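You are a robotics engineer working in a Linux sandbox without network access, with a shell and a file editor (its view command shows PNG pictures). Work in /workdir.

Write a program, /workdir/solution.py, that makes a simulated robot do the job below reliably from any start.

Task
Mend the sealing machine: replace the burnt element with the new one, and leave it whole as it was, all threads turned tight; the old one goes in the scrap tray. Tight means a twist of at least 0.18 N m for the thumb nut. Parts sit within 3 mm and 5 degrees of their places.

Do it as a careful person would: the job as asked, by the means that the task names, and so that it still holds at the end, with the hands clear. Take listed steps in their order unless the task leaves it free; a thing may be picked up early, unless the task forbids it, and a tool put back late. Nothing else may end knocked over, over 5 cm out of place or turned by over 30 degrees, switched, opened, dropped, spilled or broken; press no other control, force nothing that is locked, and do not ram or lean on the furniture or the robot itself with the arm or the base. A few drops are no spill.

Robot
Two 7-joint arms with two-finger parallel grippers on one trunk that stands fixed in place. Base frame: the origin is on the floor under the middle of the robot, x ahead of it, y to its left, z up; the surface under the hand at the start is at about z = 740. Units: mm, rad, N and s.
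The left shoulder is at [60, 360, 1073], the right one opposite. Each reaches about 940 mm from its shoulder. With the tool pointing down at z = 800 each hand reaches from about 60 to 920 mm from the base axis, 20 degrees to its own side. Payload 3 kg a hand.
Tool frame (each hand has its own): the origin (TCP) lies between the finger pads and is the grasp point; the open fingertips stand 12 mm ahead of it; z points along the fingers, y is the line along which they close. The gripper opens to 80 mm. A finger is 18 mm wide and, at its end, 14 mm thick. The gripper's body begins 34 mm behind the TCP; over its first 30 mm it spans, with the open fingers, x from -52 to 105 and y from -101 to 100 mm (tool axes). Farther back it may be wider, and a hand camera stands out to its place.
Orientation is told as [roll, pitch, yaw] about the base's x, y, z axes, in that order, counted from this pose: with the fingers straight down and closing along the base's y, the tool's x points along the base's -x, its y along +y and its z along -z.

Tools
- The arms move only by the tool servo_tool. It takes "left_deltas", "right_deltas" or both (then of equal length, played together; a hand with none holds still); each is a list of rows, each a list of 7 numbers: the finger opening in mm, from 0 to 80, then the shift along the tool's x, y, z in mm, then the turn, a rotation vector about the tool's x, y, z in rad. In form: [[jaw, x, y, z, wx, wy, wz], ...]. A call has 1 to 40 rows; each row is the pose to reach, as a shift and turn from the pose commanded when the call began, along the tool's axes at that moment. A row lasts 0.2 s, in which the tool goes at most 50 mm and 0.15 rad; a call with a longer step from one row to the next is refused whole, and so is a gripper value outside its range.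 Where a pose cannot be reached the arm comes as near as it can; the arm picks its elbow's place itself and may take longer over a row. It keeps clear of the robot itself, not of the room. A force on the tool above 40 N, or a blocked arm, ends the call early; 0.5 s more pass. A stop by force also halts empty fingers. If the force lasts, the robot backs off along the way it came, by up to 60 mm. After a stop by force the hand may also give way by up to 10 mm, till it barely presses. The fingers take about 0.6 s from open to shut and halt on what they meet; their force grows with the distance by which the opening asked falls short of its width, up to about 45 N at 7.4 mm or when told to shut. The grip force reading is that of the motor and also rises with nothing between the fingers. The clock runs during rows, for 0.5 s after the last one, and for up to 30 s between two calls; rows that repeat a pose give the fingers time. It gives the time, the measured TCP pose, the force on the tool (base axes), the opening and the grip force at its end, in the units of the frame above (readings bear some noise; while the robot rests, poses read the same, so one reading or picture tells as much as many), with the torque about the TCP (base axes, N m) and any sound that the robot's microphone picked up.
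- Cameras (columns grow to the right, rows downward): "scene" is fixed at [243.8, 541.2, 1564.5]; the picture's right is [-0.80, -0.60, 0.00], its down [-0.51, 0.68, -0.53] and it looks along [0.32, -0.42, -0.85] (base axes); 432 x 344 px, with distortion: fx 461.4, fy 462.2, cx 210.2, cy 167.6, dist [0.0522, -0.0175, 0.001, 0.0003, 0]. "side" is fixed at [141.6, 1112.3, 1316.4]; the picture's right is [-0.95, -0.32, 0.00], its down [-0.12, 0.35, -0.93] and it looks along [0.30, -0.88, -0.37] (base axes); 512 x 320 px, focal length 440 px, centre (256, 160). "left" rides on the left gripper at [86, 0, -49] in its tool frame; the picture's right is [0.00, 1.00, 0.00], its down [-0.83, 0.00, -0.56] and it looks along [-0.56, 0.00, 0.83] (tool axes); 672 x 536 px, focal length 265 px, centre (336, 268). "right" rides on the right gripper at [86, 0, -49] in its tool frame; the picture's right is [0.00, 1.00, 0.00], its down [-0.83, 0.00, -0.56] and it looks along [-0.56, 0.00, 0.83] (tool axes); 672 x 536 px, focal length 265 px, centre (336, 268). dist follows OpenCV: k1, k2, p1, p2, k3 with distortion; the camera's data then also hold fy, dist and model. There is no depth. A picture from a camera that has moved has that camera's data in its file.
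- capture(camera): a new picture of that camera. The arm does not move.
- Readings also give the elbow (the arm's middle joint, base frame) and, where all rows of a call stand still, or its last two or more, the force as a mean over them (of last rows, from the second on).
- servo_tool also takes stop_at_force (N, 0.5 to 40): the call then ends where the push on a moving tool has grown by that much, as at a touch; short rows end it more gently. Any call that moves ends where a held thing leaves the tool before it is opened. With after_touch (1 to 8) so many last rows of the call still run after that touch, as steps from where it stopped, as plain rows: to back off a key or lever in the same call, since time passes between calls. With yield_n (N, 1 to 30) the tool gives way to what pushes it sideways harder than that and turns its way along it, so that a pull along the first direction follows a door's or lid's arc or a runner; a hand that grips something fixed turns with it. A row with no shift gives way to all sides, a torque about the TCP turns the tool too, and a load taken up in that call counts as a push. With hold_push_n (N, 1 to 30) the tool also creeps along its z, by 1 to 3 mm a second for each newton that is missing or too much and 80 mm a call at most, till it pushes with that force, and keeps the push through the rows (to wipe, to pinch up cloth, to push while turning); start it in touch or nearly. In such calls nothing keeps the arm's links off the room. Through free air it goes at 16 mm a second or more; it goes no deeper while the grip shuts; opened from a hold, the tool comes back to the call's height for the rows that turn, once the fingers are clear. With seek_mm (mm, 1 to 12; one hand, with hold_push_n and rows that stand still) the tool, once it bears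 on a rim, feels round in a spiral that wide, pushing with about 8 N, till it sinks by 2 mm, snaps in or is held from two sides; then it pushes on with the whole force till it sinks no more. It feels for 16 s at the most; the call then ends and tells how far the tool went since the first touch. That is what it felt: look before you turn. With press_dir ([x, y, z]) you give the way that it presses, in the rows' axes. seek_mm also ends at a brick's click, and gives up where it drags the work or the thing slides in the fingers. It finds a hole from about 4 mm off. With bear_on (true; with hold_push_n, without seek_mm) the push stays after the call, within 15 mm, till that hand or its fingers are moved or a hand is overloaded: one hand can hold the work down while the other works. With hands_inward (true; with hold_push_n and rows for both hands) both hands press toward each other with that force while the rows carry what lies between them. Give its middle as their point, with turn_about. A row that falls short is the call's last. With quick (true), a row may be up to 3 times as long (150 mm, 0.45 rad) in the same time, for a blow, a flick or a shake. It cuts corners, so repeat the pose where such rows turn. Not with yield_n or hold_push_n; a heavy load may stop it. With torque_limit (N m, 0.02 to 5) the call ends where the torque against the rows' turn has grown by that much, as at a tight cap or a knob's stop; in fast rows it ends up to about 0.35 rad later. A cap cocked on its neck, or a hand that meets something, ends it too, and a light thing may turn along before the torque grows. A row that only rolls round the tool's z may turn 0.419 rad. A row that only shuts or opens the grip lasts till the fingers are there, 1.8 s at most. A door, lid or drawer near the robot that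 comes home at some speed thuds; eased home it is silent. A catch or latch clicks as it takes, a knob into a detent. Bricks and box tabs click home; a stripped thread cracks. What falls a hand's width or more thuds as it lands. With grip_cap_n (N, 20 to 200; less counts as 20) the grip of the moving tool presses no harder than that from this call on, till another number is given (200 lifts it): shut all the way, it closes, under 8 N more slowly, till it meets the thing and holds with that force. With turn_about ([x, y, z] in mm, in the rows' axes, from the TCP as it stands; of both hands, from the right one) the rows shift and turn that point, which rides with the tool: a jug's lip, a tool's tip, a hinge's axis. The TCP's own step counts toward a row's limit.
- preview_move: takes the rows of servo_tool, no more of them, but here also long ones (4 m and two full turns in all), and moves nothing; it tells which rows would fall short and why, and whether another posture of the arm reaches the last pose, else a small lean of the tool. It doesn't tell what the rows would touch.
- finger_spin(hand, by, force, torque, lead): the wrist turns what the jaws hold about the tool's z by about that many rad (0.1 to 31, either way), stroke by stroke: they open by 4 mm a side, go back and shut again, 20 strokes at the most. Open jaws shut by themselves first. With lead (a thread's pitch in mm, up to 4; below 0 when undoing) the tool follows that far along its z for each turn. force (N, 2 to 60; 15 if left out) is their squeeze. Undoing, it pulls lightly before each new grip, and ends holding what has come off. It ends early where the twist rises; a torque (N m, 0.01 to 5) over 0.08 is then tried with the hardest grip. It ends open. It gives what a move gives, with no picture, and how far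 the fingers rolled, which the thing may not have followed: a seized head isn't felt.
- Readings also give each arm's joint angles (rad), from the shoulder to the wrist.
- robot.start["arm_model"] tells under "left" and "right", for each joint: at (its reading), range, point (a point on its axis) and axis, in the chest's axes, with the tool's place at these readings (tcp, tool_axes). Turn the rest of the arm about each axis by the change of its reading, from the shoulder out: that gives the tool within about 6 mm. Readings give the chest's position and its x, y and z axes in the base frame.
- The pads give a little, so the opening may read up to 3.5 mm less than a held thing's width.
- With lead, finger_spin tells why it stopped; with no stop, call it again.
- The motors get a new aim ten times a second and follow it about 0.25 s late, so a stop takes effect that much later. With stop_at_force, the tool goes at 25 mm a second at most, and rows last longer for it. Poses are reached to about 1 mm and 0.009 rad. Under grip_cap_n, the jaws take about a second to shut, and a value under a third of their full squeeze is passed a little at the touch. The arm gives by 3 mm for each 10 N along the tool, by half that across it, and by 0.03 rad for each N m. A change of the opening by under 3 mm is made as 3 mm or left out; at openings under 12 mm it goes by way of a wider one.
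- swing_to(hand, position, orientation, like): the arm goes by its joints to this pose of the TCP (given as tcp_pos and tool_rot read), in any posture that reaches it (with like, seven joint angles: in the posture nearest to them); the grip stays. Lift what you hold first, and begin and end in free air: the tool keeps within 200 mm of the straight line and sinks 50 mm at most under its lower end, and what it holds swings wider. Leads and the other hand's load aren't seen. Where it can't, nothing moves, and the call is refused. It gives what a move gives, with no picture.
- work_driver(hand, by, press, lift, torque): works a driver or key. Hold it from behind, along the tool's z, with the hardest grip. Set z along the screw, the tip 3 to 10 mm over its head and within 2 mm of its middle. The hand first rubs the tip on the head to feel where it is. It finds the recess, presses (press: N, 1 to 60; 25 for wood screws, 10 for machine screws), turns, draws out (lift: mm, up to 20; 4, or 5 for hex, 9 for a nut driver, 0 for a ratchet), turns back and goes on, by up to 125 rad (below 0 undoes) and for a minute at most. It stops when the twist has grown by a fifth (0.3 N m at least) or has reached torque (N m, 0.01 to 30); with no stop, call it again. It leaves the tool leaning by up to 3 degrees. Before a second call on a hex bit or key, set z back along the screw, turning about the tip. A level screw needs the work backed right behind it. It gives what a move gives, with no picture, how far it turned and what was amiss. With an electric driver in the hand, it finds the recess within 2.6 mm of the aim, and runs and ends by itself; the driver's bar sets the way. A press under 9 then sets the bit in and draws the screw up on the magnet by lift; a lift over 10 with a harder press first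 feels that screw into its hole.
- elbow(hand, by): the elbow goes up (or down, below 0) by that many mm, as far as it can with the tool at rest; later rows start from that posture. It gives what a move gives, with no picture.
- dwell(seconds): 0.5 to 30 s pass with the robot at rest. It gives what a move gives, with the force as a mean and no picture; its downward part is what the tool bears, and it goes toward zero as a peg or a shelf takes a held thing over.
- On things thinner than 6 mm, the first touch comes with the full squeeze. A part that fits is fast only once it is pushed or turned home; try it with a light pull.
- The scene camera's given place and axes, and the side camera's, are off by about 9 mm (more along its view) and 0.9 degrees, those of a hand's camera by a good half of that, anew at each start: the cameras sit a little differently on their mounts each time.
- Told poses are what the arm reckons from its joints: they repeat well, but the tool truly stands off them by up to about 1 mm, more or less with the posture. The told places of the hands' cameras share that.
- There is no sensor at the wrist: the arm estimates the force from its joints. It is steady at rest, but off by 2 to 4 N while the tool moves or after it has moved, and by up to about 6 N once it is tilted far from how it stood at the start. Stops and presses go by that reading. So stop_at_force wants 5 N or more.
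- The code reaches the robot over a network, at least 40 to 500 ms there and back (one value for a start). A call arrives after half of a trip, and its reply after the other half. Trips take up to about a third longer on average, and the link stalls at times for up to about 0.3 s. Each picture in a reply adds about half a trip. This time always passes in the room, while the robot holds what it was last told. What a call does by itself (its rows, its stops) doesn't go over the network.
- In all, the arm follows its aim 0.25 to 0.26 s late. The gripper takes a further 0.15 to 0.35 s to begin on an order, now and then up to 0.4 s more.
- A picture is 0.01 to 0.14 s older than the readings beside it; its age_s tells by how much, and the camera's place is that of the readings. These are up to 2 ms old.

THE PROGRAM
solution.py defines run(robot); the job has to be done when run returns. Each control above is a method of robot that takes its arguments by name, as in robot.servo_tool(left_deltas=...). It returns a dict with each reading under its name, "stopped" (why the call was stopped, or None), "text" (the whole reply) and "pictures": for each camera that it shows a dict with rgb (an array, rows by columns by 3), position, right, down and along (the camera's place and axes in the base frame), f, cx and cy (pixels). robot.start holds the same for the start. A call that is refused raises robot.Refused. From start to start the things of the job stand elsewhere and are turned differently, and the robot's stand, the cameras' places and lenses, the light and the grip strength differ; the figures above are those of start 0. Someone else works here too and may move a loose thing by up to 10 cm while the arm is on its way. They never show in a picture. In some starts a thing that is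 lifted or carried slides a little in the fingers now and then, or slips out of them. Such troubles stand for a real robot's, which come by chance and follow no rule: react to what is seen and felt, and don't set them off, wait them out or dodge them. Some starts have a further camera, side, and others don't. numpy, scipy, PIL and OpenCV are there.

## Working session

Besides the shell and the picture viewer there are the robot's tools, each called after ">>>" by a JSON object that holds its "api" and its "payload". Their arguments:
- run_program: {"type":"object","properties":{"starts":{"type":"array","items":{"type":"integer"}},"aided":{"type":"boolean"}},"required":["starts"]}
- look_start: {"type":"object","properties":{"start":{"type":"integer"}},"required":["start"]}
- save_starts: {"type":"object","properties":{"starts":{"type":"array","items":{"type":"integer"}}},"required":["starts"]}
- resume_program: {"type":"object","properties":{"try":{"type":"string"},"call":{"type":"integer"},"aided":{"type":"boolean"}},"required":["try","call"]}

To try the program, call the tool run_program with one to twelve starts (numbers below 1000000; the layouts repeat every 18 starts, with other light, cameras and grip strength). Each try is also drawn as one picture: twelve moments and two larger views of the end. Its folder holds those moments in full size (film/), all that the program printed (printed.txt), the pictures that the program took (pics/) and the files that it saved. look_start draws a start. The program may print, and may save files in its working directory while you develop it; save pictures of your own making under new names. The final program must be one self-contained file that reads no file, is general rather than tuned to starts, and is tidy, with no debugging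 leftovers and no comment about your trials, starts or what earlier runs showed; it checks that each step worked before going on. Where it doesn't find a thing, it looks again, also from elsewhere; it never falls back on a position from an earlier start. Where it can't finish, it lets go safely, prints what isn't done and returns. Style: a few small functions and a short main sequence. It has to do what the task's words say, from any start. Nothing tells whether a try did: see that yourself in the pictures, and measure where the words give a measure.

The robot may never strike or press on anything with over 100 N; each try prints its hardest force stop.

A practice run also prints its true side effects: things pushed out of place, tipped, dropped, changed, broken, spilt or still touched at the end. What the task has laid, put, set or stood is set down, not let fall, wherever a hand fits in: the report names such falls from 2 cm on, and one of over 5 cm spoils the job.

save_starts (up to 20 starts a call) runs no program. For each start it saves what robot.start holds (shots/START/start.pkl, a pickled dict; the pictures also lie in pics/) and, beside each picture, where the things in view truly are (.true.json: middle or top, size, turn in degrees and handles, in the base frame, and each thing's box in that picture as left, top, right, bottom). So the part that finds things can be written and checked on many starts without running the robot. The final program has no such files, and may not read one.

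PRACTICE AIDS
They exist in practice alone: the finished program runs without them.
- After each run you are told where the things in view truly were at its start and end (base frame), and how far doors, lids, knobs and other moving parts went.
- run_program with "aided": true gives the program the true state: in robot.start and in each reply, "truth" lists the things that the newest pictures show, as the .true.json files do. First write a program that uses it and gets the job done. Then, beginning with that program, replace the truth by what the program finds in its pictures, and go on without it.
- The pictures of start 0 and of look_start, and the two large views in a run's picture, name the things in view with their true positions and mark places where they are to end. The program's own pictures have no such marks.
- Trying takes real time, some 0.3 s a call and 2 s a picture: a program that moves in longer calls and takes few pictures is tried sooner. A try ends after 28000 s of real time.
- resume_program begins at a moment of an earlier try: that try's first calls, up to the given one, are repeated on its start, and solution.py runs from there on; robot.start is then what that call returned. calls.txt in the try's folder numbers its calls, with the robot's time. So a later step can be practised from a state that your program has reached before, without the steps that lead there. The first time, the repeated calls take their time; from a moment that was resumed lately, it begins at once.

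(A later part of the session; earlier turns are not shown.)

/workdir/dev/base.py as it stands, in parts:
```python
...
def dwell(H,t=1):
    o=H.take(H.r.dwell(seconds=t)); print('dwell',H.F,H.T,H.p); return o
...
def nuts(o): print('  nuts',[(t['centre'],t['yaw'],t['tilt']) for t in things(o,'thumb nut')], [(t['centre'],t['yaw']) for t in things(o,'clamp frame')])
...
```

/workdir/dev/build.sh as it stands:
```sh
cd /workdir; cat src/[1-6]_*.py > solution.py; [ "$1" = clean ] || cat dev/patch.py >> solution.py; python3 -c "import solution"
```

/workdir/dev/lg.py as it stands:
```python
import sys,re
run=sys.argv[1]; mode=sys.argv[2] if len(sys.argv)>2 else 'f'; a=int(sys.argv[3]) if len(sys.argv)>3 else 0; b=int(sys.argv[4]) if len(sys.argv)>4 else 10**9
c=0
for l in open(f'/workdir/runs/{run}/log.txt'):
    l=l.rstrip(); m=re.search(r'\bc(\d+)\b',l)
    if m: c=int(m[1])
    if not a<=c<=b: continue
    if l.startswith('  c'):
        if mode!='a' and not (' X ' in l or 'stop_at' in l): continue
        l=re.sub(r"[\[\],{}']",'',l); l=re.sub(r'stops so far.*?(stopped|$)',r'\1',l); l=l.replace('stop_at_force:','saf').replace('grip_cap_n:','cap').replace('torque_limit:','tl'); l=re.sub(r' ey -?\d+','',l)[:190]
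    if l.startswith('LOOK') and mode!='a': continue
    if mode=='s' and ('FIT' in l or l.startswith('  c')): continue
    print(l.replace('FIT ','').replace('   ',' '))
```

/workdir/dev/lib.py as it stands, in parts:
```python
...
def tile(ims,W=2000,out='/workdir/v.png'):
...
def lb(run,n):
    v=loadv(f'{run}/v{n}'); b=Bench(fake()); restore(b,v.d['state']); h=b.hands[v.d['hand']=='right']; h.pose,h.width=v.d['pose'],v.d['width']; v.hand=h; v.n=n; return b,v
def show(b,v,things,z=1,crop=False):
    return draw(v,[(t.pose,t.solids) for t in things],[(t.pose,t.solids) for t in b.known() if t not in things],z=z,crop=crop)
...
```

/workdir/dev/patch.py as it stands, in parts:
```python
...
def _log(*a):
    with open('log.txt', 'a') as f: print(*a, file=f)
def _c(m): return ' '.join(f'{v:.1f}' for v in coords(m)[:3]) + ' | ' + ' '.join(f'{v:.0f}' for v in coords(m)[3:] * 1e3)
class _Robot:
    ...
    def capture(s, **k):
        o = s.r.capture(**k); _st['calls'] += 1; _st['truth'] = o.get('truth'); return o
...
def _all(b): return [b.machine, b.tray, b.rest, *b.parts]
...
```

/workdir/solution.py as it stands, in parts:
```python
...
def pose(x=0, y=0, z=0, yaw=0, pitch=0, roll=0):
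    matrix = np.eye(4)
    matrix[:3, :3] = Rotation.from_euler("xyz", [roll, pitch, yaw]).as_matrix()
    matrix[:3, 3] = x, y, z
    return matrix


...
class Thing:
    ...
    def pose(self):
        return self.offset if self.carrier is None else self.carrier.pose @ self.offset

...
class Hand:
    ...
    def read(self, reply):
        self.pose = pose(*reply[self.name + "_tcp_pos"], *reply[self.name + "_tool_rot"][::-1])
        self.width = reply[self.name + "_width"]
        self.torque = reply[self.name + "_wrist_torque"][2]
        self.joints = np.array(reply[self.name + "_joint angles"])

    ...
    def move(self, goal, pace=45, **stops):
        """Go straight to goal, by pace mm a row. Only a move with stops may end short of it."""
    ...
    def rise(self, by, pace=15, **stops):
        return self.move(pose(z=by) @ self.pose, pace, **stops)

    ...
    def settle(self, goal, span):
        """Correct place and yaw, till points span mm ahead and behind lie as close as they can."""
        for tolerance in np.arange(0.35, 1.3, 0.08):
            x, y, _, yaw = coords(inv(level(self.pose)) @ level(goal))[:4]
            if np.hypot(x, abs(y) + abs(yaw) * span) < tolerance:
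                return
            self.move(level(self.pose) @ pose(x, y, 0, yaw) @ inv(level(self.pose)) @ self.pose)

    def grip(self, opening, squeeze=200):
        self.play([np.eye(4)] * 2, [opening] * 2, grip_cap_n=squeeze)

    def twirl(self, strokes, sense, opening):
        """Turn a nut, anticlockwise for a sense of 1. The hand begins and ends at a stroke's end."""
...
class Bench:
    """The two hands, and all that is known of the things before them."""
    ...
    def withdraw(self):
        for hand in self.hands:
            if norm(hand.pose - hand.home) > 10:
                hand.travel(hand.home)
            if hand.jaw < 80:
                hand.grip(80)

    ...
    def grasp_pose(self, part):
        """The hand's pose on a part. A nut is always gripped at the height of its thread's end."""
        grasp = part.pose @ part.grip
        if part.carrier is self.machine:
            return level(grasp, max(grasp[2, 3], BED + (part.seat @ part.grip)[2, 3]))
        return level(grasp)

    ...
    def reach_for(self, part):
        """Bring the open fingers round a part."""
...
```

```bash
cd /workdir && python3 dev/lg.py 019_start4 a 470 556 | cut -c1-170; cat runs/004_start0/printed.txt | grep -i -B1 -A8 "spin\|roll" | cut -c1-400 | head -80
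```

```text
  c470 t1162 l n2 cap 200 748.2 151.7 823.4 -1.967 0.0 -0.002 w 24.6 F 1.3 1.2 0.2 Tz -0.24 j3 0.017
  c471 t1163 l n8 tl 0.35 748.0 151.1 823.5 -2.012 0.002 -0.001 w 24.6 F 1.5 1.2 -1.0 Tz -0.1 j3 0.031 X stopped in row 2 (left hand): the torque grew by the amount asked
  c472 t1164 l n2 cap 200 748.0 151.1 823.5 -2.011 0.002 -0.001 w 34.6 F 2.3 1.8 -1.2 Tz 0.01 j3 0.03
  c473 t1166 l n3  748.9 151.7 823.4 -1.97 0.002 -0.002 w 34.6 F 1.2 1.5 -1.5 Tz 0.02 j3 0.023
  c474 t1167 l n2 cap 200 748.5 151.9 823.4 -1.97 0.002 -0.002 w 24.6 F 1.3 1.4 -1.7 Tz 0.04 j3 0.023
  c475 t1169 l n8 tl 0.35 748.5 151.2 823.5 -2.315 0.004 0.0 w 24.4 F 1.1 -0.6 -2.0 Tz -0.06 j3 0.094 X stopped in row 5 (left hand): the torque grew by the amount asked;
  c476 t1170 l n2 cap 200 748.6 151.5 823.5 -2.315 0.004 -0.002 w 34.2 F 1.6 1.3 -2.1 Tz -0.19 j3 0.096
  c477 t1172 l n5  748.6 151.7 823.3 -1.976 0.002 0.0 w 34.2 F 3.1 1.9 -1.4 Tz -0.05 j3 0.04
  c478 t1174 l n2 cap 200 748.6 151.8 823.2 -1.976 0.002 -0.002 w 24.6 F 2.4 2.0 -1.0 Tz -0.06 j3 0.04
  c479 t1176 l n8 tl 0.35 748.5 151.1 823.2 -2.337 0.0 0.002 w 24.4 F 1.7 0.1 -1.5 Tz 0.0 j3 0.115 X stopped in row 5 (left hand): the torque grew by the amount asked; th
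  c480 t1177 l n2 cap 200 748.5 151.1 823.3 -2.337 0.0 0.002 w 34.2 F 2.0 0.1 -1.5 Tz 0.02 j3 0.115
  c481 t1179 l n5  748.3 152.0 823.3 -1.969 -0.002 0.002 w 34.2 F 1.5 0.5 -2.2 Tz 0.09 j3 0.054
  c482 t1180 l n2 cap 200 748.4 152.0 823.3 -1.969 -0.002 0.003 w 24.6 F 1.9 0.8 -2.1 Tz 0.06 j3 0.054
  c483 t1183 l n8 tl 0.35 748.4 151.1 823.3 -2.667 0.003 0.002 w 24.4 F 3.1 1.0 -0.2 Tz -0.01 j3 0.19
  c484 t1185 l n2 cap 200 747.9 151.9 823.4 -2.667 0.003 0.002 w 34.4 F 2.3 0.9 -0.4 Tz -0.09 j3 0.19
  c485 t1187 l n8  748.3 151.5 823.4 -1.972 0.0 0.003 w 34.4 F 2.5 0.8 -0.6 Tz -0.08 j3 0.045
  c486 t1189 l n2 cap 200 748.3 151.6 823.3 -1.972 0.0 0.002 w 24.6 F 2.3 0.9 -0.6 Tz -0.06 j3 0.045
  c487 t1191 l n8 tl 0.35 748.8 151.6 823.4 -2.415 0.002 0.0 w 24.4 F 2.8 0.8 -1.5 Tz -0.15 j3 0.134 X stopped in row 5 (left hand): the torque grew by the amount asked; 
  c488 t1192 l n2 cap 200 748.8 151.6 823.4 -2.415 0.002 0.0 w 34.2 F 1.8 1.1 -1.5 Tz -0.1 j3 0.134
  c489 t1194 l n6  748.1 151.7 823.2 -1.967 0.0 0.0 w 34.2 F 2.3 1.1 -1.2 Tz -0.06 j3 0.059
  c490 t1196 l n2 cap 200 748.2 151.7 823.1 -1.967 0.0 0.0 w 24.4 F 2.3 1.2 -0.8 Tz -0.08 j3 0.059
  c491 t1198 l n8 tl 0.35 748.2 151.4 823.2 -2.349 0.003 0.0 w 24.2 F 2.9 2.4 -0.7 Tz -0.34 j3 0.136 X stopped in row 5 (left hand): the torque grew by the amount asked; 
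  c492 t1200 l n2 cap 200 748.2 151.4 823.2 -2.348 0.003 0.0 w 34.2 F 2.1 1.3 -0.7 Tz -0.24 j3 0.134
  c493 t1202 l n5  747.3 151.5 823.5 -1.969 0.0 0.0 w 34.2 F 2.1 2.0 -1.1 Tz -0.08 j3 0.072
  c494 t1203 l n2 cap 200 747.6 151.4 823.5 -1.969 0.0 0.002 w 24.4 F 1.9 2.1 -0.9 Tz -0.21 j3 0.073
  c495 t1205 l n8 tl 0.35 747.7 151.5 823.6 -2.362 0.001 0.0 w 24.2 F 1.4 0.5 -2.2 Tz -0.24 j3 0.15 X stopped in row 5 (left hand): the torque grew by the amount asked; t
  c496 t1206 l n2 cap 200 747.7 151.5 823.6 -2.36 0.002 0.0 w 34.2 F 1.6 0.5 -2.2 Tz -0.11 j3 0.15
  c497 t1208 l n5  748.7 151.8 823.3 -1.969 0.0 0.0 w 34.2 F 1.6 1.0 -1.1 Tz -0.05 j3 0.086
  c498 t1210 l n2 cap 200 748.3 151.9 823.1 -1.969 0.0 -0.002 w 24.4 F 0.4 1.6 -1.0 Tz 0.11 j3 0.086
  c499 t1212 l n8 tl 0.35 748.4 151.4 823.2 -2.47 0.005 0.0 w 24.4 F 1.6 0.6 -1.7 Tz -0.09 j3 0.183 X stopped in row 6 (left hand): the torque grew by the amount asked; t
  c500 t1214 l n2 cap 200 748.4 151.4 823.2 -2.47 0.005 0.0 w 34.2 F 1.6 1.0 -1.9 Tz -0.06 j3 0.183
  c501 t1216 l n6  748.5 151.6 823.4 -1.97 0.001 0.002 w 34.2 F 1.6 1.1 -1.3 Tz -0.08 j3 0.099
  c502 t1217 l n2 cap 200 748.4 151.7 823.5 -1.97 0.001 0.0 w 24.4 F 2.4 0.8 -0.7 Tz -0.02 j3 0.099
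  c503 t1218 l n8 tl 0.35 748.5 152.0 823.5 -1.995 0.002 -0.002 w 24.4 F 3.1 0.1 -1.0 Tz -0.01 j3 0.106 X stopped in row 2 (left hand): the torque grew by the amount aske
  c504 t1220 l n2 cap 200 748.5 152.0 823.5 -1.995 0.002 -0.002 w 34.4 F 2.8 0.3 -1.1 Tz -0.09 j3 0.106
  c505 t1221 l n3  748.0 150.8 823.7 -1.972 0.002 -0.002 w 34.4 F 2.5 1.3 -0.4 Tz -0.11 j3 0.103
  c506 t1222 l n2 cap 200 747.8 150.9 823.7 -1.972 0.002 -0.002 w 24.4 F 1.7 1.4 -0.6 Tz -0.16 j3 0.103
  c507 t1225 l n8 tl 0.35 748.2 151.3 823.7 -2.403 -0.002 0.0 w 24.2 F 1.2 2.0 -0.9 Tz -0.29 j3 0.192 X stopped in row 6 (left hand): the torque grew by the amount asked;
  c508 t1226 l n2 cap 200 748.2 151.3 823.7 -2.393 -0.002 0.0 w 34.2 F 2.3 1.4 -1.4 Tz -0.15 j3 0.188
!! TROUBLE tighten a thumb nut does not get tight
!! TROUBLE refit a thumb nut does not get tight
 -> refit machine -117.0 0.0 11.0 | 0 0 0
== refit thumb nut c508 t1226 cpu44
  c509 t1228 l n8  748.2 151.2 900.0 -2.393 -0.002 0.0 w 34.2 F 1.1 1.1 -1.5 Tz 0.06 j3 0.215
  c510 t1230 l swing 748.2 151.1 900.8 j3 0.047
  c511 t1232 l n10  430.1 300.0 899.0 -2.393 -0.002 0.0 w 34.2 F 1.7 -0.1 -0.1 Tz -0.14 j3 0.037
  c512 t1237 l n20  385.1 340.0 1110.2 -0.002 -0.004 0.0 w 34.2 F 2.0 1.2 -1.8 Tz -0.09 j3 0.291
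  c513 t1238 l swing 384.9 340.3 1110.0 j3 0.103
  c514 t1240 l n2 cap 200 384.9 340.4 1110.1 -0.002 -0.004 0.0 w 80.0 F 1.9 1.5 -1.7 Tz 0.02 j3 0.103
LOOK v75 c515 left 384.9 340.3 1110.0 | -3 -4 0
== take thumb nut c515 t1240 cpu45
  c516 t1246 l n20  430.7 300.0 899.8 -2.32 -0.002 -0.003 w 80.0 F 2.4 1.7 -0.5 Tz 0.04 j3 -0.321
  c517 t1247 l swing 430.8 300.5 899.6 j3 -0.058
  c518 t1250 l n10  720.3 121.5 899.9 -2.32 0.0 -0.002 w 80.0 F 2.7 1.4 -1.3 Tz -0.04 j3 0.037
LOOK v76 c519 left 721.0 121.6 900.0 | -2319 -1 1
 v76 machine s20 q0.56 at 668.2 66.3 798.4 | -2313 -3 1  d -0.2 -0.4 0.4 | 8 -3 1
 v76 machine s20 q0.21 at 648.0 43.8 799.3 | 823 20 -7  d 10.4 -0.9 1.3 | 23 20 -7
 v76 machine s20 q0.57 at 668.2 66.3 798.5 | -2313 -3 0  d -1.0 -0.6 0.5 | 29 -3 0
 v76 machine s20 q0.26 at 668.1 65.4 798.5 | 821 -2 -15  d 6.0 0.2 0.5 | 21 -2 -15
 v76 machine s20 q0.43 at 673.8 72.3 798.2 | -2312 -2 -0  d 24.6 -1.3 0.2 | 29 -2 -0
 v76 machine s20 q0.31 at 624.9 17.1 791.8 | 825 4 0  d 7.0 -1.3 -6.2 | 25 4 0
 v76 machine s20 q0.49 at 667.9 65.4 797.0 | -2313 -4 7  d -32.0 -1.9 -1.0 | 28 -4 7
 v76 machine s3 q0.72 at 668.7 65.3 798.2 | -2319 0 -0  d 0.4 1.0 0.2 | -6 0 -0
 v76 thumb nut s4 q0.84 at 748.4 151.3 803.2 | -2319 10 -0  d -0.3 -0.1 -5.8 | 0 10 -0
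  c520 t1255 l n4  748.4 151.6 880.8 -2.32 0.0 -0.002 w 45.0 F 2.4 1.0 0.0 Tz -0.15 j3 0.031
  c521 t1256 l n3  748.5 150.8 860.6 -2.32 0.0 -0.002 w 45.0 F 1.1 0.8 0.0 Tz -0.09 j3 0.033
  c522 t1260 l n12 saf 8 748.2 151.4 823.8 -2.32 0.0 0.0 w 45.0 F 2.2 1.0 0.1 Tz -0.13 j3 0.01
LOOK v77 c523 left 748.9 151.5 824.2 | -2319 -1 1
 v77 machine s3 q0.64 at 669.0 66.4 798.2 | -2321 0 0  d -1.0 -0.5 0.2 | -2 0 0
 v77 thumb nut s4 q0.78 at 748.2 151.2 802.4 | -2320 -3 -1  d 1.3 0.1 -0.9 | 0 -13 -1
  c524 t1262 l n3  748.2 151.4 823.9 -2.32 0.0 0.0 w 45.0 F 2.2 1.0 0.0 Tz -0.12 j3 0.01
  c525 t1263 l n2 cap 200 747.2 150.8 824.2 -2.32 0.0 0.0 w 35.0 F 2.7 1.5 -0.6 Tz -0.12 j3 0.01
  c526 t1265 l n7  749.0 151.6 823.3 -1.721 -0.002 0.004 w 35.0 F 1.6 1.7 -0.2 Tz 0.01 j3 -0.087
  c527 t1266 l n3  748.2 151.2 823.3 -1.721 -0.002 0.004 w 35.0 F 1.8 1.5 -0.3 Tz 0.05 j3 -0.087
  c528 t1280 l n40 cap 200 748.0 151.8 823.3 -1.714 0.0 0.002 w 24.2 F 0.1 2.4 0.8 Tz -0.15 j3 -0.094
  c529 t1295 l n40 cap 200 748.0 151.7 823.4 -1.712 -0.003 0.002 w 24.6 F 2.6 1.4 -0.5 Tz -0.05 j3 -0.108
  c530 t1309 l n40 cap 200 748.1 151.3 823.4 -1.719 -0.002 0.004 w 24.2 F 2.1 0.8 -0.6 Tz -0.04 j3 -0.105
  c531 t1324 l n40 cap 200 748.0 151.3 823.3 -1.718 0.002 0.003 w 24.8 F 1.7 1.2 -0.6 Tz -0.15 j3 -0.08
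  c532 t1338 l n40 cap 200 748.1 151.5 823.1 -1.714 0.0 -0.002 w 24.4 F 2.0 1.2 -0.8 Tz -0.07 j3 -0.08
  c533 t1353 l n40 cap 200 747.8 151.5 823.5 -1.714 -0.002 0.0 w 25.0 F 2.6 1.4 0.1 Tz -0.04 j3 -0.094
  c534 t1367 l n40 cap 200 748.2 150.9 823.5 -1.721 0.0 0.0 w 24.6 F 4.6 0.6 -1.1 Tz -0.13 j3 -0.105
  c535 t1370 l n8 cap 200 748.1 150.6 823.5 -1.716 0.0 0.004 w 25.0 F 4.4 -0.4 -1.0 Tz -0.05 j3 -0.089
  c536 t1372 l n6 saf 12 747.9 150.9 823.5 -1.716 0.0 0.004 w 25.0 F 6.4 -1.4 -6.0 Tz -0.04 j3 -0.089
  c537 t1374 l n2 cap 200 747.9 150.9 823.6 -1.712 0.0 0.003 w 35.0 F 2.4 1.3 -0.7 Tz -0.07 j3 -0.089
  c538 t1376 l n3  748.3 151.3 826.0 -1.73 0.0 0.004 w 35.0 F 2.9 1.0 -1.3 Tz -0.02 j3 -0.086
  c539 t1387 l n32 cap 200 748.2 151.4 826.3 -1.724 0.002 -0.002 w 24.6 F 2.9 1.1 -1.7 Tz 0.04 j3 -0.087
  c540 t1389 l n6 saf 12 748.1 151.6 829.2 -1.73 0.001 -0.002 w 24.6 F 3.2 1.2 -2.7 Tz -0.23 j3 -0.086
  c541 t1392 l n8  748.0 151.5 838.8 -1.73 0.001 -0.002 w 24.6 F 3.5 0.6 -2.9 Tz -0.03 j3 -0.086
  c542 t1394 l n7  747.9 151.9 900.4 -1.73 0.001 -0.002 w 24.6 F 2.3 1.0 -1.6 Tz -0.19 j3 -0.084
LOOK v78 c543 left 748.4 151.8 900.6 | -1729 1 -0
 v78 thumb nut s8 q0.85 at 748.0 151.9 883.4 | -1729 7 0  d 0.1 -0.4 -2.7 | 0 6 1
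 -> take left 0.1 -0.4 -17.2 | 0 6 1
  c544 t1396 l n7  704.8 192.4 900.2 -2.316 0.0 -0.002 w 24.6 F 3.2 0.3 -1.7 Tz -0.09 j3 0.024
LOOK v79 c545 left 705.5 192.2 900.0 | -2316 -0 0
 v79 machine s20 q0.67 at 668.9 66.3 798.8 | -2318 2 5  d 0.2 -0.0 0.8 | 3 2 5
 v79 machine s3 q0.63 at 669.3 65.9 798.3 | -2320 -0 -0  d 0.0 0.6 0.3 | -2 -0 -0
 v79 thumb nut s8 q0.93 at 705.1 192.4 882.8 | -2316 5 1  d 0.1 -0.0 -0.0 | 0 -0 0
  c546 t1399 l n4  748.1 151.8 899.7 -2.325 0.0 0.0 w 24.6 F 3.1 2.1 -1.7 Tz -0.08 j3 0.037
  c547 t1401 l n9  749.4 151.4 836.4 -2.323 0.0 0.0 w 24.6 F 3.4 1.4 -1.2 Tz -0.15 j3 0.014
LOOK v80 c548 left 749.9 151.5 836.6 | -2324 -1 1
 v80 thumb nut s8 q0.90 at 749.6 151.9 819.5 | -2324 5 2  d -0.2 -0.0 0.1 | 0 1 -0
 v80 machine s3 q0.72 at 668.9 66.4 798.1 | -2320 -0 -0  d -0.1 -0.6 0.1 | 0 -0 -0
  c549 t1403 l n3  748.6 151.0 836.5 -2.316 0.0 0.0 w 24.6 F 3.6 2.0 -1.4 Tz -0.13 j3 0.014
  c550 t1405 l n3  749.0 152.3 836.1 -2.316 0.0 0.0 w 24.6 F 3.2 0.9 -2.0 Tz 0.14 j3 0.014
  c551 t1406 l n3  749.2 151.5 835.8 -2.323 0.0 0.0 w 24.6 F 3.1 1.0 -1.2 Tz -0.14 j3 0.016
  c552 t1408 l n16 saf 6 748.8 151.5 833.1 -2.325 -0.002 -0.002 w 24.6 F 2.3 1.7 -1.5 Tz -0.21 j3 0.017 X stopped in row 8 (left hand): the force on the tool changed by a
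  c553 t1410 l n5  749.1 151.6 842.9 -2.323 0.0 0.0 w 24.6 F 2.4 1.0 -2.1 Tz 0.11 j3 0.017
!! TROUBLE refit the thumb nut does not go down
 -> refit left -0.1 -0.5 -17.1 | 0 6 0
== refit thumb nut c553 t1410 cpu49
  c554 t1412 l n6  749.3 151.6 900.7 -2.323 0.0 0.0 w 24.6 F 2.9 2.6 -2.3 Tz -0.1 j3 0.026
  c555 t1414 l n4  703.8 193.6 899.9 -2.316 -0.007 0.002 w 24.6 F 3.0 0.6 -1.7 Tz -0.17 j3 0.03
LOOK v81 c556 left 704.6 193.4 899.7 | -2315 -6 3
 v81 machine s20 q0.66 at 669.0 66.4 798.4 | -2317 7 5  d -0.0 0.1 0.4 | 3 7 5
 v81 machine s3 q0.67 at 669.5 66.1 798.3 | -2320 -0 -0  d -0.1 0.5 0.3 | -3 -0 -0
 v81 thumb nut s8 q0.94 at 704.2 193.6 882.6 | -2315 -3 3  d 0.1 0.0 -0.1 | 0 -3 0
  nuts [([626.0, 138.0, 809.0], -116.0, 0, [803.0, 815.0]), ([522.0, -71.0, 809.0], -116.0, 0, [803.0, 815.0])]
spin {'by': -1.0, 'lead': -1.0, 'force': 40} t 72.9 [627.4 138.  819. ] [-0.007, -0.004, -1.025] 38.4 [ 4.   1.8 -0.2] [-0.13 -0.39 -0.19]
   ['fingers rolled: -0.995', 'strokes: 1'] None
  nuts [([625.0, 138.0, 809.0], -59.0, 0, [803.0, 815.0]), ([521.0, -71.0, 809.0], -116.0, 0, [803.0, 815.0])]
  nuts [([625.0, 138.0, 809.0], -59.0, 0, [803.0, 815.0]), ([521.0, -71.0, 809.0], -116.0, 0, [803.0, 815.0])]
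spin {'by': -3.0, 'lead': -1.0, 'force': 40} t 92.1 [624.2 141.  822.1] [0.005, 0.007, 2.054] 38.9 [0.7 3.1 4.5] [-0.08 -0.35 -0.14]
   ['fingers rolled: -2.985', 'strokes: 3'] None
  nuts [([624.0, 139.0, 809.0], 105.0, 0, [803.0, 815.0]), ([521.0, -72.0, 809.0], -116.0, 0, [803.0, 815.0])]
  nuts [([624.0, 139.0, 809.0], 105.0, 0, [803.0, 815.0]), ([521.0, -72.0, 809.0], -116.0, 0, [803.0, 815.0])]
spin {'by': -12.0, 'lead': -1.0, 'force': 20} t 154.8 [623.8 138.7 825.9] [0.002, 0.01, 1.492] 38.4 [1.1 1.1 2.9] [-0.24  0.1  -0.12]
   ['fingers rolled: -12.008', 'strokes: 5'] None
  nuts [([624.0, 139.0, 811.0], 70.0, 0, [805.0, 817.0]), ([521.0, -72.0, 809.0], -116.0, 0, [803.0, 815.0])]
  nuts [([624.0, 139.0, 811.0], 70.0, 0, [805.0, 817.0]), ([521.0, -72.0, 809.0], -116.0, 0, [803.0, 815.0])]
```

```bash
cd /workdir && ls runs/019_start4 | grep -v '^v' | tr '\n' ' '; echo; cat runs/019_start4/printed.txt | tail -30 | cut -c1-600; ls -lt dev | head -8; cat dev/x1.py | head -60; python3 dev/lg.py 019_start4 s | head -24
```

```text
calls.txt film film.png log.txt pics printed.txt s145.pkl s177.pkl s209.pkl s248.pkl s284.pkl s30.pkl s314.pkl s348.pkl s508.pkl s553.pkl s56.pkl s563.pkl s574.pkl s97.pkl solution.py 
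Trying again: a thumb nut does not get tight.
Trying again: the thumb nut does not go down.
Trying again: the thumb nut does not go down.
Trying again: the thumb nut does not go down.
Stopped: the thumb nut does not go down. Not done: refit the thumb nut, refit the thumb nut, refit the press arm
total 156
-rw-r--r-- 1 agent agent  3081 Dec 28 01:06 lib.py
-rw-r--r-- 1 agent agent   806 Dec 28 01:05 lg.py
-rw-r--r-- 1 agent agent  3734 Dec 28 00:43 patch.py
-rw-r--r-- 1 agent agent   559 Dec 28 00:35 x1.py
-rw-r--r-- 1 agent agent  1445 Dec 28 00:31 t8.py
-rw-r--r-- 1 agent agent   130 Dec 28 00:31 build.sh
-rw-r--r-- 1 agent agent   524 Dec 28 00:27 t7.py

def run(robot):
    R=_Robot(robot); b=Bench(R); _st['bench']=b; L=b.left if hasattr(b,'left') else b.hands[0]
    rd=Hand.read
    def read(s,o): rd(s,o); s.o=o
    Hand.read=read
    b.withdraw()
    f=open('elbow.txt','w')
    for x,y,z in ((430,250,900),(575,-35,925),(650,420,900),(400,400,900)):
        easy=L.posture(pose(x,y,z))[1]
        for turn in (.8,0,-.8,-1.2,-1.6,-2.0,-2.3,-2.6,-2.0,-1,0,.8,1.4,2,2.3,2.6,2,.8):
            L.move(pose(x,y,z,easy+turn)); print(x,y,turn,round(easy+turn,2),L.o['left_elbow'],L.o['left_joint angles'],file=f)
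== survey  c0 t0 cpu1
== calibrate left c3 t4 cpu1
== calibrate right c18 t39 cpu8
== park press arm c30 t71 cpu13
== take press arm c31 t71 cpu13
 -> take right 4.0 -0.0 -27.2 | -6 4 0
 -> park None 744.9 -401.5 739.9 | -68 -17 -1
== park thumb nut c56 t121 cpu15
== take thumb nut c60 t128 cpu16
 -> take right 1.0 -0.0 -14.9 | 0 -4 -0
 -> park None 729.7 -121.8 741.0 | 785 -10 0
== park thumb nut c97 t280 cpu18
== take thumb nut c101 t288 cpu19
 -> take left 0.0 -0.4 -13.7 | 0 -4 0
 -> park None 503.7 268.4 739.3 | -930 3 -1
== park clamp frame c145 t466 cpu20
== take clamp frame c149 t473 cpu21
 -> take left 28.1 -0.5 -13.5 | -3 -3 -0
 -> park None 543.0 621.8 738.5 | -1646 -16 -2
== park tape cover c177 t532 cpu27
== take tape cover c183 t543 cpu27
 -> take left 0.0 -0.4 -16.1 | -1 -0 3
 -> park None 579.1 227.5 740.0 | -2379 -4 3
== scrap burnt element c209 t594 cpu29
```

```bash
cd /workdir && for r in 005 006 007 008 009; do echo == $r; grep -i "tight\|tq\|torq" runs/${r}_start0/printed.txt | head -20 | cut -c1-220; done; python3 - <<'E'
import sys; sys.path.insert(0,'dev')
from lib import *
for n in (70,73,74,75,76,77,78,80):
    b,v=lb('019_start4',n); print(n,[ {k:t[k] for k in t if k not in('box','name')} for t in v.truth if 'nut' in t['name']])
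E
```

```text
== 005
== 006
== 007
== 008
== 009
70 [{'centre': [503.0, 269.0, 746.0], 'size': [26.0, 26.0, 12.0], 'yaw': 83.0, 'tilt': 0, 'foot_top_z': [740.0, 752.0]}, {'centre': [728.0, -122.0, 746.0], 'size': [26.0, 26.0, 12.0], 'yaw': 1.0, 'tilt': 0, 'foot_top_z': [740.0, 752.0]}]
73 [{'centre': [703.0, 190.0, 892.0], 'size': [26.0, 26.0, 12.0], 'yaw': 3.0, 'tilt': 0, 'foot_top_z': [886.0, 898.0]}, {'centre': [728.0, -122.0, 746.0], 'size': [26.0, 26.0, 12.0], 'yaw': 1.0, 'tilt': 0, 'foot_top_z': [740.0, 752.0]}]
74 [{'centre': [749.0, 153.0, 825.0], 'size': [26.0, 26.0, 12.0], 'yaw': 3.0, 'tilt': 0, 'foot_top_z': [818.0, 831.0]}, {'centre': [728.0, -122.0, 746.0], 'size': [26.0, 26.0, 12.0], 'yaw': 1.0, 'tilt': 0, 'foot_top_z': [740.0, 752.0]}]
75 [{'centre': [748.0, 151.0, 808.0], 'size': [26.0, 26.0, 12.0], 'yaw': 28.0, 'tilt': 0, 'foot_top_z': [802.0, 814.0]}, {'centre': [728.0, -122.0, 746.0], 'size': [26.0, 26.0, 12.0], 'yaw': 1.0, 'tilt': 0, 'foot_top_z': [740.0, 752.0]}]
76 [{'centre': [748.0, 151.0, 808.0], 'size': [26.0, 26.0, 12.0], 'yaw': 28.0, 'tilt': 0, 'foot_top_z': [802.0, 814.0]}, {'centre': [728.0, -122.0, 746.0], 'size': [26.0, 26.0, 12.0], 'yaw': 1.0, 'tilt': 0, 'foot_top_z': [740.0, 752.0]}]
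77 [{'centre': [748.0, 151.0, 808.0], 'size': [26.0, 26.0, 12.0], 'yaw': 28.0, 'tilt': 0, 'foot_top_z': [802.0, 814.0]}, {'centre': [728.0, -122.0, 746.0], 'size': [26.0, 26.0, 12.0], 'yaw': 1.0, 'tilt': 0, 'foot_top_z': [740.0, 752.0]}]
78 [{'centre': [748.0, 152.0, 889.0], 'size': [26.0, 26.0, 12.0], 'yaw': -94.0, 'tilt': 0, 'foot_top_z': [883.0, 895.0]}, {'centre': [728.0, -122.0, 746.0], 'size': [26.0, 26.0, 12.0], 'yaw': 1.0, 'tilt': 0, 'foot_top_z': [740.0, 752.0]}]
80 [{'centre': [750.0, 152.0, 825.0], 'size': [26.0, 26.0, 12.0], 'yaw': -128.0, 'tilt': 0, 'foot_top_z': [819.0, 831.0]}, {'centre': [728.0, -122.0, 746.0], 'size': [26.0, 26.0, 12.0], 'yaw': 1.0, 'tilt': 0, 'foot_top_z': [740.0, 752.0]}]
```

```bash
cd /workdir && cat > dev/x2.py <<'E'

def run(robot):
    R=_Robot(robot); st=pickle.loads(STATE)
    robot.start['pictures']={h:dict(position=[0,0,0],right=[1,0,0],down=[0,1,0],along=[0,0,1]) for h in ('left','right')}
    b=Bench(R); _st['bench']=b
    who={'left':b.hands[0],'right':b.hands[1],'machine':b.machine,None:None}
    for t,(c,o) in zip(_all(b),st['things']): t.carrier=who[c]; t.offset=None if o is None else np.array(o)
    for h,(m,c,br,j) in zip(b.hands,st['hands']): h.mount,h.cast,h.bracket,h.jaw=np.array(m),np.array(c),np.array(br),j
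    for nut in b.nuts[::-1]:
        b.withdraw(); hand=nut.hand; op=nut.width+10
        def truth(tag):
            o=robot.capture(camera=hand.name); t=min([t for t in o['truth'] if 'nut' in t['name'] and 'centre' in t],key=lambda t:norm(np.array(t['centre'])-nut.pose[:3,3]))
            _log('T',tag,t['centre'],t['yaw'])
        def spin(**k):
            hand.grip(op); hand.move(mid@pose(yaw=.45)); hand.settle(mid@pose(yaw=.45),0)
            o=robot.finger_spin(hand=hand.name,**k); hand.read(o); hand.jaw=hand.width
            _log('SPIN',k,o['time'],_c(inv(mid)@hand.pose),hand.width,[l for l in o['text'].split('\n') if not l.startswith(('left','right','chest','time'))],o['stopped'],[x for x in o if not x.startswith(('left','right','chest'))])
            truth('')
        b.reach_for(nut); mid=b.grasp_pose(nut); truth('start'); hand.grip(op)
        hand.move(mid@pose(yaw=.6)); hand.twirl(2,1,op); truth('loosened')
        for i in range(5): spin(by=.9,force=20,torque=.22,lead=1.)
        for i in range(2): spin(by=.9,force=45,torque=.3,lead=1.)
        for i in range(3):
            hand.grip(op); hand.move(mid@pose(yaw=.45)); hand.grip(0); hand.move(mid@pose(yaw=-.45))
            o=robot.dwell(seconds=1.); _log('DW',o[hand.name+'_wrist_torque'],o[hand.name+'_tool_rot'],o[hand.name+'_gripper_force']); truth('plain')
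        hand.grip(op); hand.rise(70)
    b.withdraw()
E
cat > dev/exp.sh <<'E'
# usage: exp.sh xfile statefile
cd /workdir; cat src/[1-6]_*.py dev/patch.py > solution.py; python3 -c "print('STATE =',repr(open('$2','rb').read()))" >> solution.py; cat $1 >> solution.py; python3 -c "import solution"
E
sh dev/exp.sh dev/x2.py runs/019_start4/s56.pkl; sed -n 54,58p runs/019_start4/calls.txt
```

```text
54 117.8 s servo_tool
55 120.7 s servo_tool
56 121.0 s capture
57 124.0 s servo_tool
58 126.3 s servo_tool
```

>>> {"api": "resume_program", "payload": {"try": "019_start4", "call": 55, "aided": true}}

```text
start 4: the program ran to its end; ended at 511 s after 153 calls; force stops 0; side effects: none; picture: runs/020_start4/film.png
truly, at the start (base frame, mm): sealing machine middle [648.0, 54.0, 795.0], turned -133.0 degrees; new element middle [670.0, 373.0, 760.0], turned -21.0 degrees; tape cover middle [666.0, 65.0, 804.0], turned -133.0 degrees; clamp frame middle [666.0, 65.0, 805.0], turned -133.0 degrees; press arm middle [657.0, 55.0, 834.0], turned -133.0 degrees; thumb nut middle [746.0, 151.0, 809.0], turned -133.0 degrees; thumb nut middle [587.0, -21.0, 809.0], turned -133.0 degrees; burnt element middle [666.0, 65.0, 802.0], turned -133.0 degrees; scrap tray top [650.0, -236.0, 744.0], turned 78.0 degrees; scrap tray middle [650.0, -236.0, 752.0], turned -102.0 degrees; spares rest middle [670.0, 373.0, 748.0], turned -111.0 degrees
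truly, at the end (base frame, mm): sealing machine middle [648.0, 54.0, 795.0], turned -133.0 degrees; new element middle [670.0, 373.0, 760.0], turned -21.0 degrees; tape cover middle [666.0, 65.0, 804.0], turned -133.0 degrees; clamp frame middle [666.0, 65.0, 805.0], turned -133.0 degrees; press arm middle [731.0, -400.0, 763.0], turned 176.0 degrees; thumb nut middle [746.0, 151.0, 809.0], turned -167.0 degrees; thumb nut middle [587.0, -21.0, 809.0], turned -157.0 degrees; burnt element middle [667.0, 65.0, 802.0], turned -133.0 degrees; scrap tray top [650.0, -236.0, 744.0], turned 78.0 degrees
```

```bash
cd /workdir && grep -E "^(T |SPIN|DW)" runs/020_start4/log.txt | cut -c1-330
```

```text
T start [746.0, 151.0, 809.0] -133.0
T loosened [746.0, 151.0, 809.0] 5.0
SPIN {'by': 0.9, 'force': 20, 'torque': 0.22, 'lead': 1.0} 167.7 0.1 0.2 0.0 | -448 2 2 38.8 ['fingers rolled: 0.908', 'strokes: 1'] None ['stopped', 'text', 'time', 'fingers rolled', 'strokes', 'truth', 'pictures']
T  [746.0, 151.0, 809.0] -46.0
SPIN {'by': 0.9, 'force': 20, 'torque': 0.22, 'lead': 1.0} 183.1 0.0 0.6 -0.4 | -446 2 0 39.0 ['fingers rolled: 0.908', 'strokes: 1'] None ['stopped', 'text', 'time', 'fingers rolled', 'strokes', 'truth', 'pictures']
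T  [746.0, 151.0, 809.0] -98.0
SPIN {'by': 0.9, 'force': 20, 'torque': 0.22, 'lead': 1.0} 205.1 0.9 0.1 0.3 | 83 -7 0 38.4 ['fingers rolled: 0.716', 'strokes: 2', 'stopped: the twist at the wrist rose to the torque asked for'] the twist at the wrist rose to the torque asked for ['stopped', 'text', 'time', 'fingers rolled', 'strokes', 'truth', 'pictures']
T  [746.0, 151.0, 809.0] -141.0
SPIN {'by': 0.9, 'force': 20, 'torque': 0.22, 'lead': 1.0} 227.6 -0.6 -0.1 0.4 | 17 2 -2 39.6 ['fingers rolled: 0.332', 'strokes: 2', 'stopped: the twist at the wrist rose to the torque asked for'] the twist at the wrist rose to the torque asked for ['stopped', 'text', 'time', 'fingers rolled', 'strokes', 'truth', 'pictures']
T  [746.0, 151.0, 809.0] -143.0
SPIN {'by': 0.9, 'force': 20, 'torque': 0.22, 'lead': 1.0} 240.7 0.1 0.2 0.0 | -449 -2 0 39.6 ['fingers rolled: 0.908', 'strokes: 1'] None ['stopped', 'text', 'time', 'fingers rolled', 'strokes', 'truth', 'pictures']
T  [746.0, 151.0, 809.0] -143.0
SPIN {'by': 0.9, 'force': 45, 'torque': 0.3, 'lead': 1.0} 260.6 0.3 0.4 -0.1 | 273 0 0 38.2 ['fingers rolled: 0.611', 'strokes: 2', 'stopped: the twist at the wrist rose to the torque asked for'] the twist at the wrist rose to the torque asked for ['stopped', 'text', 'time', 'fingers rolled', 'strokes', 'truth', 'pictures']
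T  [746.0, 151.0, 809.0] -161.0
SPIN {'by': 0.9, 'force': 45, 'torque': 0.3, 'lead': 1.0} 276.4 0.1 -0.1 -0.3 | 261 0 0 38.2 ['fingers rolled: 0.017', 'strokes: 2', 'stopped: the twist at the wrist rose to the torque asked for'] the twist at the wrist rose to the torque asked for ['stopped', 'text', 'time', 'fingers rolled', 'strokes', 'truth', 'pictures']
T  [746.0, 151.0, 809.0] -162.0
DW [-0.17, 0.14, 0.26] [0.0, 0.0, -2.759] 37.2
T plain [746.0, 151.0, 809.0] -167.0
DW [-0.06, -0.05, 0.28] [-0.003, 0.002, -2.76] 37.2
T plain [746.0, 151.0, 809.0] -167.0
DW [-0.27, 0.16, 0.21] [-0.002, 0.0, -2.766] 37.4
T plain [746.0, 151.0, 809.0] -167.0
T start [587.0, -21.0, 809.0] -133.0
T loosened [587.0, -21.0, 809.0] 5.0
SPIN {'by': 0.9, 'force': 20, 'torque': 0.22, 'lead': 1.0} 361.2 -0.7 0.9 -0.2 | -456 -3 0 38.8 ['fingers rolled: 0.908', 'strokes: 1'] None ['stopped', 'text', 'time', 'fingers rolled', 'strokes', 'truth', 'pictures']
T  [587.0, -21.0, 809.0] -47.0
SPIN {'by': 0.9, 'force': 20, 'torque': 0.22, 'lead': 1.0} 374.2 -0.4 0.5 0.2 | -444 4 2 39.8 ['fingers rolled: 0.908', 'strokes: 1'] None ['stopped', 'text', 'time', 'fingers rolled', 'strokes', 'truth', 'pictures']
T  [587.0, -21.0, 809.0] -89.0
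SPIN {'by': 0.9, 'force': 20, 'torque': 0.22, 'lead': 1.0} 386.8 -0.4 0.6 -0.2 | -454 4 0 39.2 ['fingers rolled: 0.908', 'strokes: 1'] None ['stopped', 'text', 'time', 'fingers rolled', 'strokes', 'truth', 'pictures']
T  [587.0, -21.0, 809.0] -126.0
SPIN {'by': 0.9, 'force': 20, 'torque': 0.22, 'lead': 1.0} 409.7 -0.7 0.6 0.3 | 240 0 0 38.6 ['fingers rolled: 0.035', 'strokes: 2', 'stopped: the twist at the wrist rose to the torque asked for'] the twist at the wrist rose to the torque asked for ['stopped', 'text', 'time', 'fingers rolled', 'strokes', 'truth', 'pictures']
T  [587.0, -21.0, 809.0] -129.0
SPIN {'by': 0.9, 'force': 20, 'torque': 0.22, 'lead': 1.0} 432.6 -0.7 0.4 -0.2 | -479 -4 2 39.2 ['fingers rolled: 0.908', 'strokes: 2'] None ['stopped', 'text', 'time', 'fingers rolled', 'strokes', 'truth', 'pictures']
T  [587.0, -21.0, 809.0] -129.0
SPIN {'by': 0.9, 'force': 45, 'torque': 0.3, 'lead': 1.0} 450.8 -0.1 0.2 0.1 | -81 2 0 38.2 ['fingers rolled: 0.262', 'strokes: 2', 'stopped: the twist at the wrist rose to the torque asked for'] the twist at the wrist rose to the torque asked for ['stopped', 'text', 'time', 'fingers rolled', 'strokes', 'truth', 'pictures']
T  [587.0, -21.0, 809.0] -150.0
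SPIN {'by': 0.9, 'force': 45, 'torque': 0.3, 'lead': 1.0} 466.7 0.2 0.5 0.1 | 379 0 -3 38.2 ['fingers rolled: 0.017', 'strokes: 2', 'stopped: the twist at the wrist rose to the torque asked for'] the twist at the wrist rose to the torque asked for ['stopped', 'text', 'time', 'fingers rolled', 'strokes', 'truth', 'pictures']
T  [587.0, -21.0, 809.0] -154.0
DW [0.04, 0.01, 0.12] [0.0, -0.002, 0.384] 37.0
T plain [587.0, -21.0, 809.0] -157.0
DW [-0.02, -0.27, 0.08] [0.003, 0.003, 0.379] 37.0
T plain [587.0, -21.0, 809.0] -157.0
DW [0.12, -0.11, 0.06] [0.002, 0.005, 0.384] 36.9
T plain [587.0, -21.0, 809.0] -157.0
```

```bash
cd /workdir && grep -n -B4 -A3 "left the\|held thing" runs/019_start*/log.txt | cut -c1-330; for s in 0 1 14; do echo; cat runs/019_start$s/printed.txt; done; grep -h " X " runs/019*/log.txt | sed 's/.* X //' | sed 's/[0-9.]\+/N/g' | cut -c1-200 | sort | uniq -c
```

```text
runs/019_start0/log.txt-368-   -> take left -0.9 -0.4 -15.9 | 2 2 3
runs/019_start0/log.txt-369-  c224 t589 l n9  [430.4, 300.7, 900.8] [-2.046, -0.004, -0.002] w 20.5 F [-1.0, 1.5, 2.7] Tz -0.11 j3 0.04 ey 354 
runs/019_start0/log.txt-370-  c225 t593 l n16  [430.4, 300.3, 900.0] [-0.255, 0.002, 0.005] w 20.5 F [-2.6, 2.3, 1.5] Tz -0.31 j3 0.258 ey 341 
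runs/019_start0/log.txt-371-  c226 t594 l swing [430.4, 300.4, 900.1] j3 0.04 
runs/019_start0/log.txt:372:  c227 t596 l n10  [445.8, 455.8, 900.3] [-0.249, 0.002, 0.0] w 0.0 F [-1.3, 1.6, 0.9] Tz -0.2 j3 -0.194 ey 378 X heard: thud stopped in row 4 (left hand): the held thing left the tool; the commanded pose is now the measured one
runs/019_start0/log.txt-373-!! TROUBLE park the left hand did not get through
runs/019_start0/log.txt-374-   -> park left -0.9 -0.4 -15.9 | 2 2 3
runs/019_start0/log.txt-375-== park tape cover c227 t596 cpu47

Trying again: the machine is not where it was.
Trying again: the machine is not where it was.
Trying again: the left hand did not get through.
Trying again: the tape cover is not in the fingers.
Trying again: the fingers did not get round the tape cover.
Trying again: the fingers did not get round the tape cover.
Stopped: the fingers did not get round the tape cover. Not done: park the tape cover, scrap the burnt element, refit the new element, refit the tape cover, refit the clamp frame, refit the thumb nut, refit the thumb nut, refit the press arm

Trying again: the machine is not where it was.
Trying again: the machine is not where it was.
Trying again: the machine is not where it was.
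Trying again: the machine is not where it was.
Stopped: the machine is not where it was. Not done: park the thumb nut, park the thumb nut, park the clamp frame, park the tape cover, scrap the burnt element, refit the new element, refit the tape cover, refit the clamp frame, refit the thumb nut, refit the thumb nut, refit the press arm

Trying again: the machine is not where it was.
Trying again: the machine is not where it was.
Trying again: the machine is not where it was.
Trying again: the machine is not where it was.
Stopped: the machine is not where it was. Not done: park the thumb nut, park the thumb nut, park the clamp frame, park the tape cover, scrap the burnt element, refit the new element, refit the tape cover, refit the clamp frame, refit the thumb nut, refit the thumb nut, refit the press arm
      1 heard: thud stopped in row N (left hand): the held thing left the tool; the commanded pose is now the measured one
      1 heard: thud, thud
     16 stopped in row N (left hand): the force on the tool changed by as much as was asked; the commanded pose now lies on the row's line, as far along as the tool got
     16 stopped in row N (left hand): the torque grew by the amount asked; the commanded pose is now the measured one
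      6 stopped in row N (right hand): the force on the tool changed by as much as was asked; the commanded pose now lies on the row's line, as far along as the tool got
```

```bash
cd /workdir && python3 dev/lg.py 019_start1 f 56 75 | cut -c1-120 | head -30; python3 - <<'E'
import sys; sys.path.insert(0,'dev')
from lib import *
ims=[]
import re
for run in ('019_start1','019_start14'):
    L=[l for l in open(f'runs/{run}/log.txt') if l.startswith('LOOK') and ' right' in l]
    ns=[int(l.split()[1][1:]) for l in L if abs(float(l.split()[6])-823.5)<2][:1]
    for n in ns:
        b,v=lb(run,n); print(run,n); ims.append(show(b,v,[b.machine],z=1.5))
tile(ims,2100)
E
```

```text
  c60 t123 r n19 saf 6 635.9 -480.0 765.4 0.372 0.002 0.002 w 31.8 F -0.2 1.0 -2.1 Tz -0.03 j3 -0.113 X stopped in row 1
 v16 press arm s4 q0.96 at 641.5 -478.4 739.1 | 382 -15 -1  d 0.9 -0.2 -0.9 | 12 -15 -1
 -> park None 641.5 -478.4 739.1 | 382 -15 -1
== park thumb nut c63 t127 cpu16
== take thumb nut c67 t134 cpu17
 v18 machine s20 q0.62 at 462.7 -60.5 798.7 | -1144 3 -1  d 1.0 2.3 0.7 | -0 3 -1
 v18 machine s3 q0.45 at 462.8 -60.6 798.2 | -1145 0 0  d 0.1 0.0 0.2 | -0 0 0
 v18 thumb nut s4 q0.88 at 511.1 -167.0 802.8 | 1997 4 0  d 0.2 -0.1 -0.2 | -0 4 0
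  c74 t149 r n12 saf 8 511.6 -166.7 823.4 1.997 -0.004 0.003 w 45.1 F -1.4 0.7 1.9 Tz 0.14 j3 0.068
 v19 machine s3 q0.40 at 463.3 -60.9 798.2 | -1148 0 -1  d 0.5 0.3 0.2 | -3 0 -1
!! TROUBLE take the machine is not where it was
 -> take machine 116.8 0.1 4.8 | 3142 4 0
!! TROUBLE park the machine is not where it was
 -> park machine 116.8 0.1 4.8 | 3142 4 0
== park thumb nut c75 t149 cpu18
019_start1 19
019_start14 19
```

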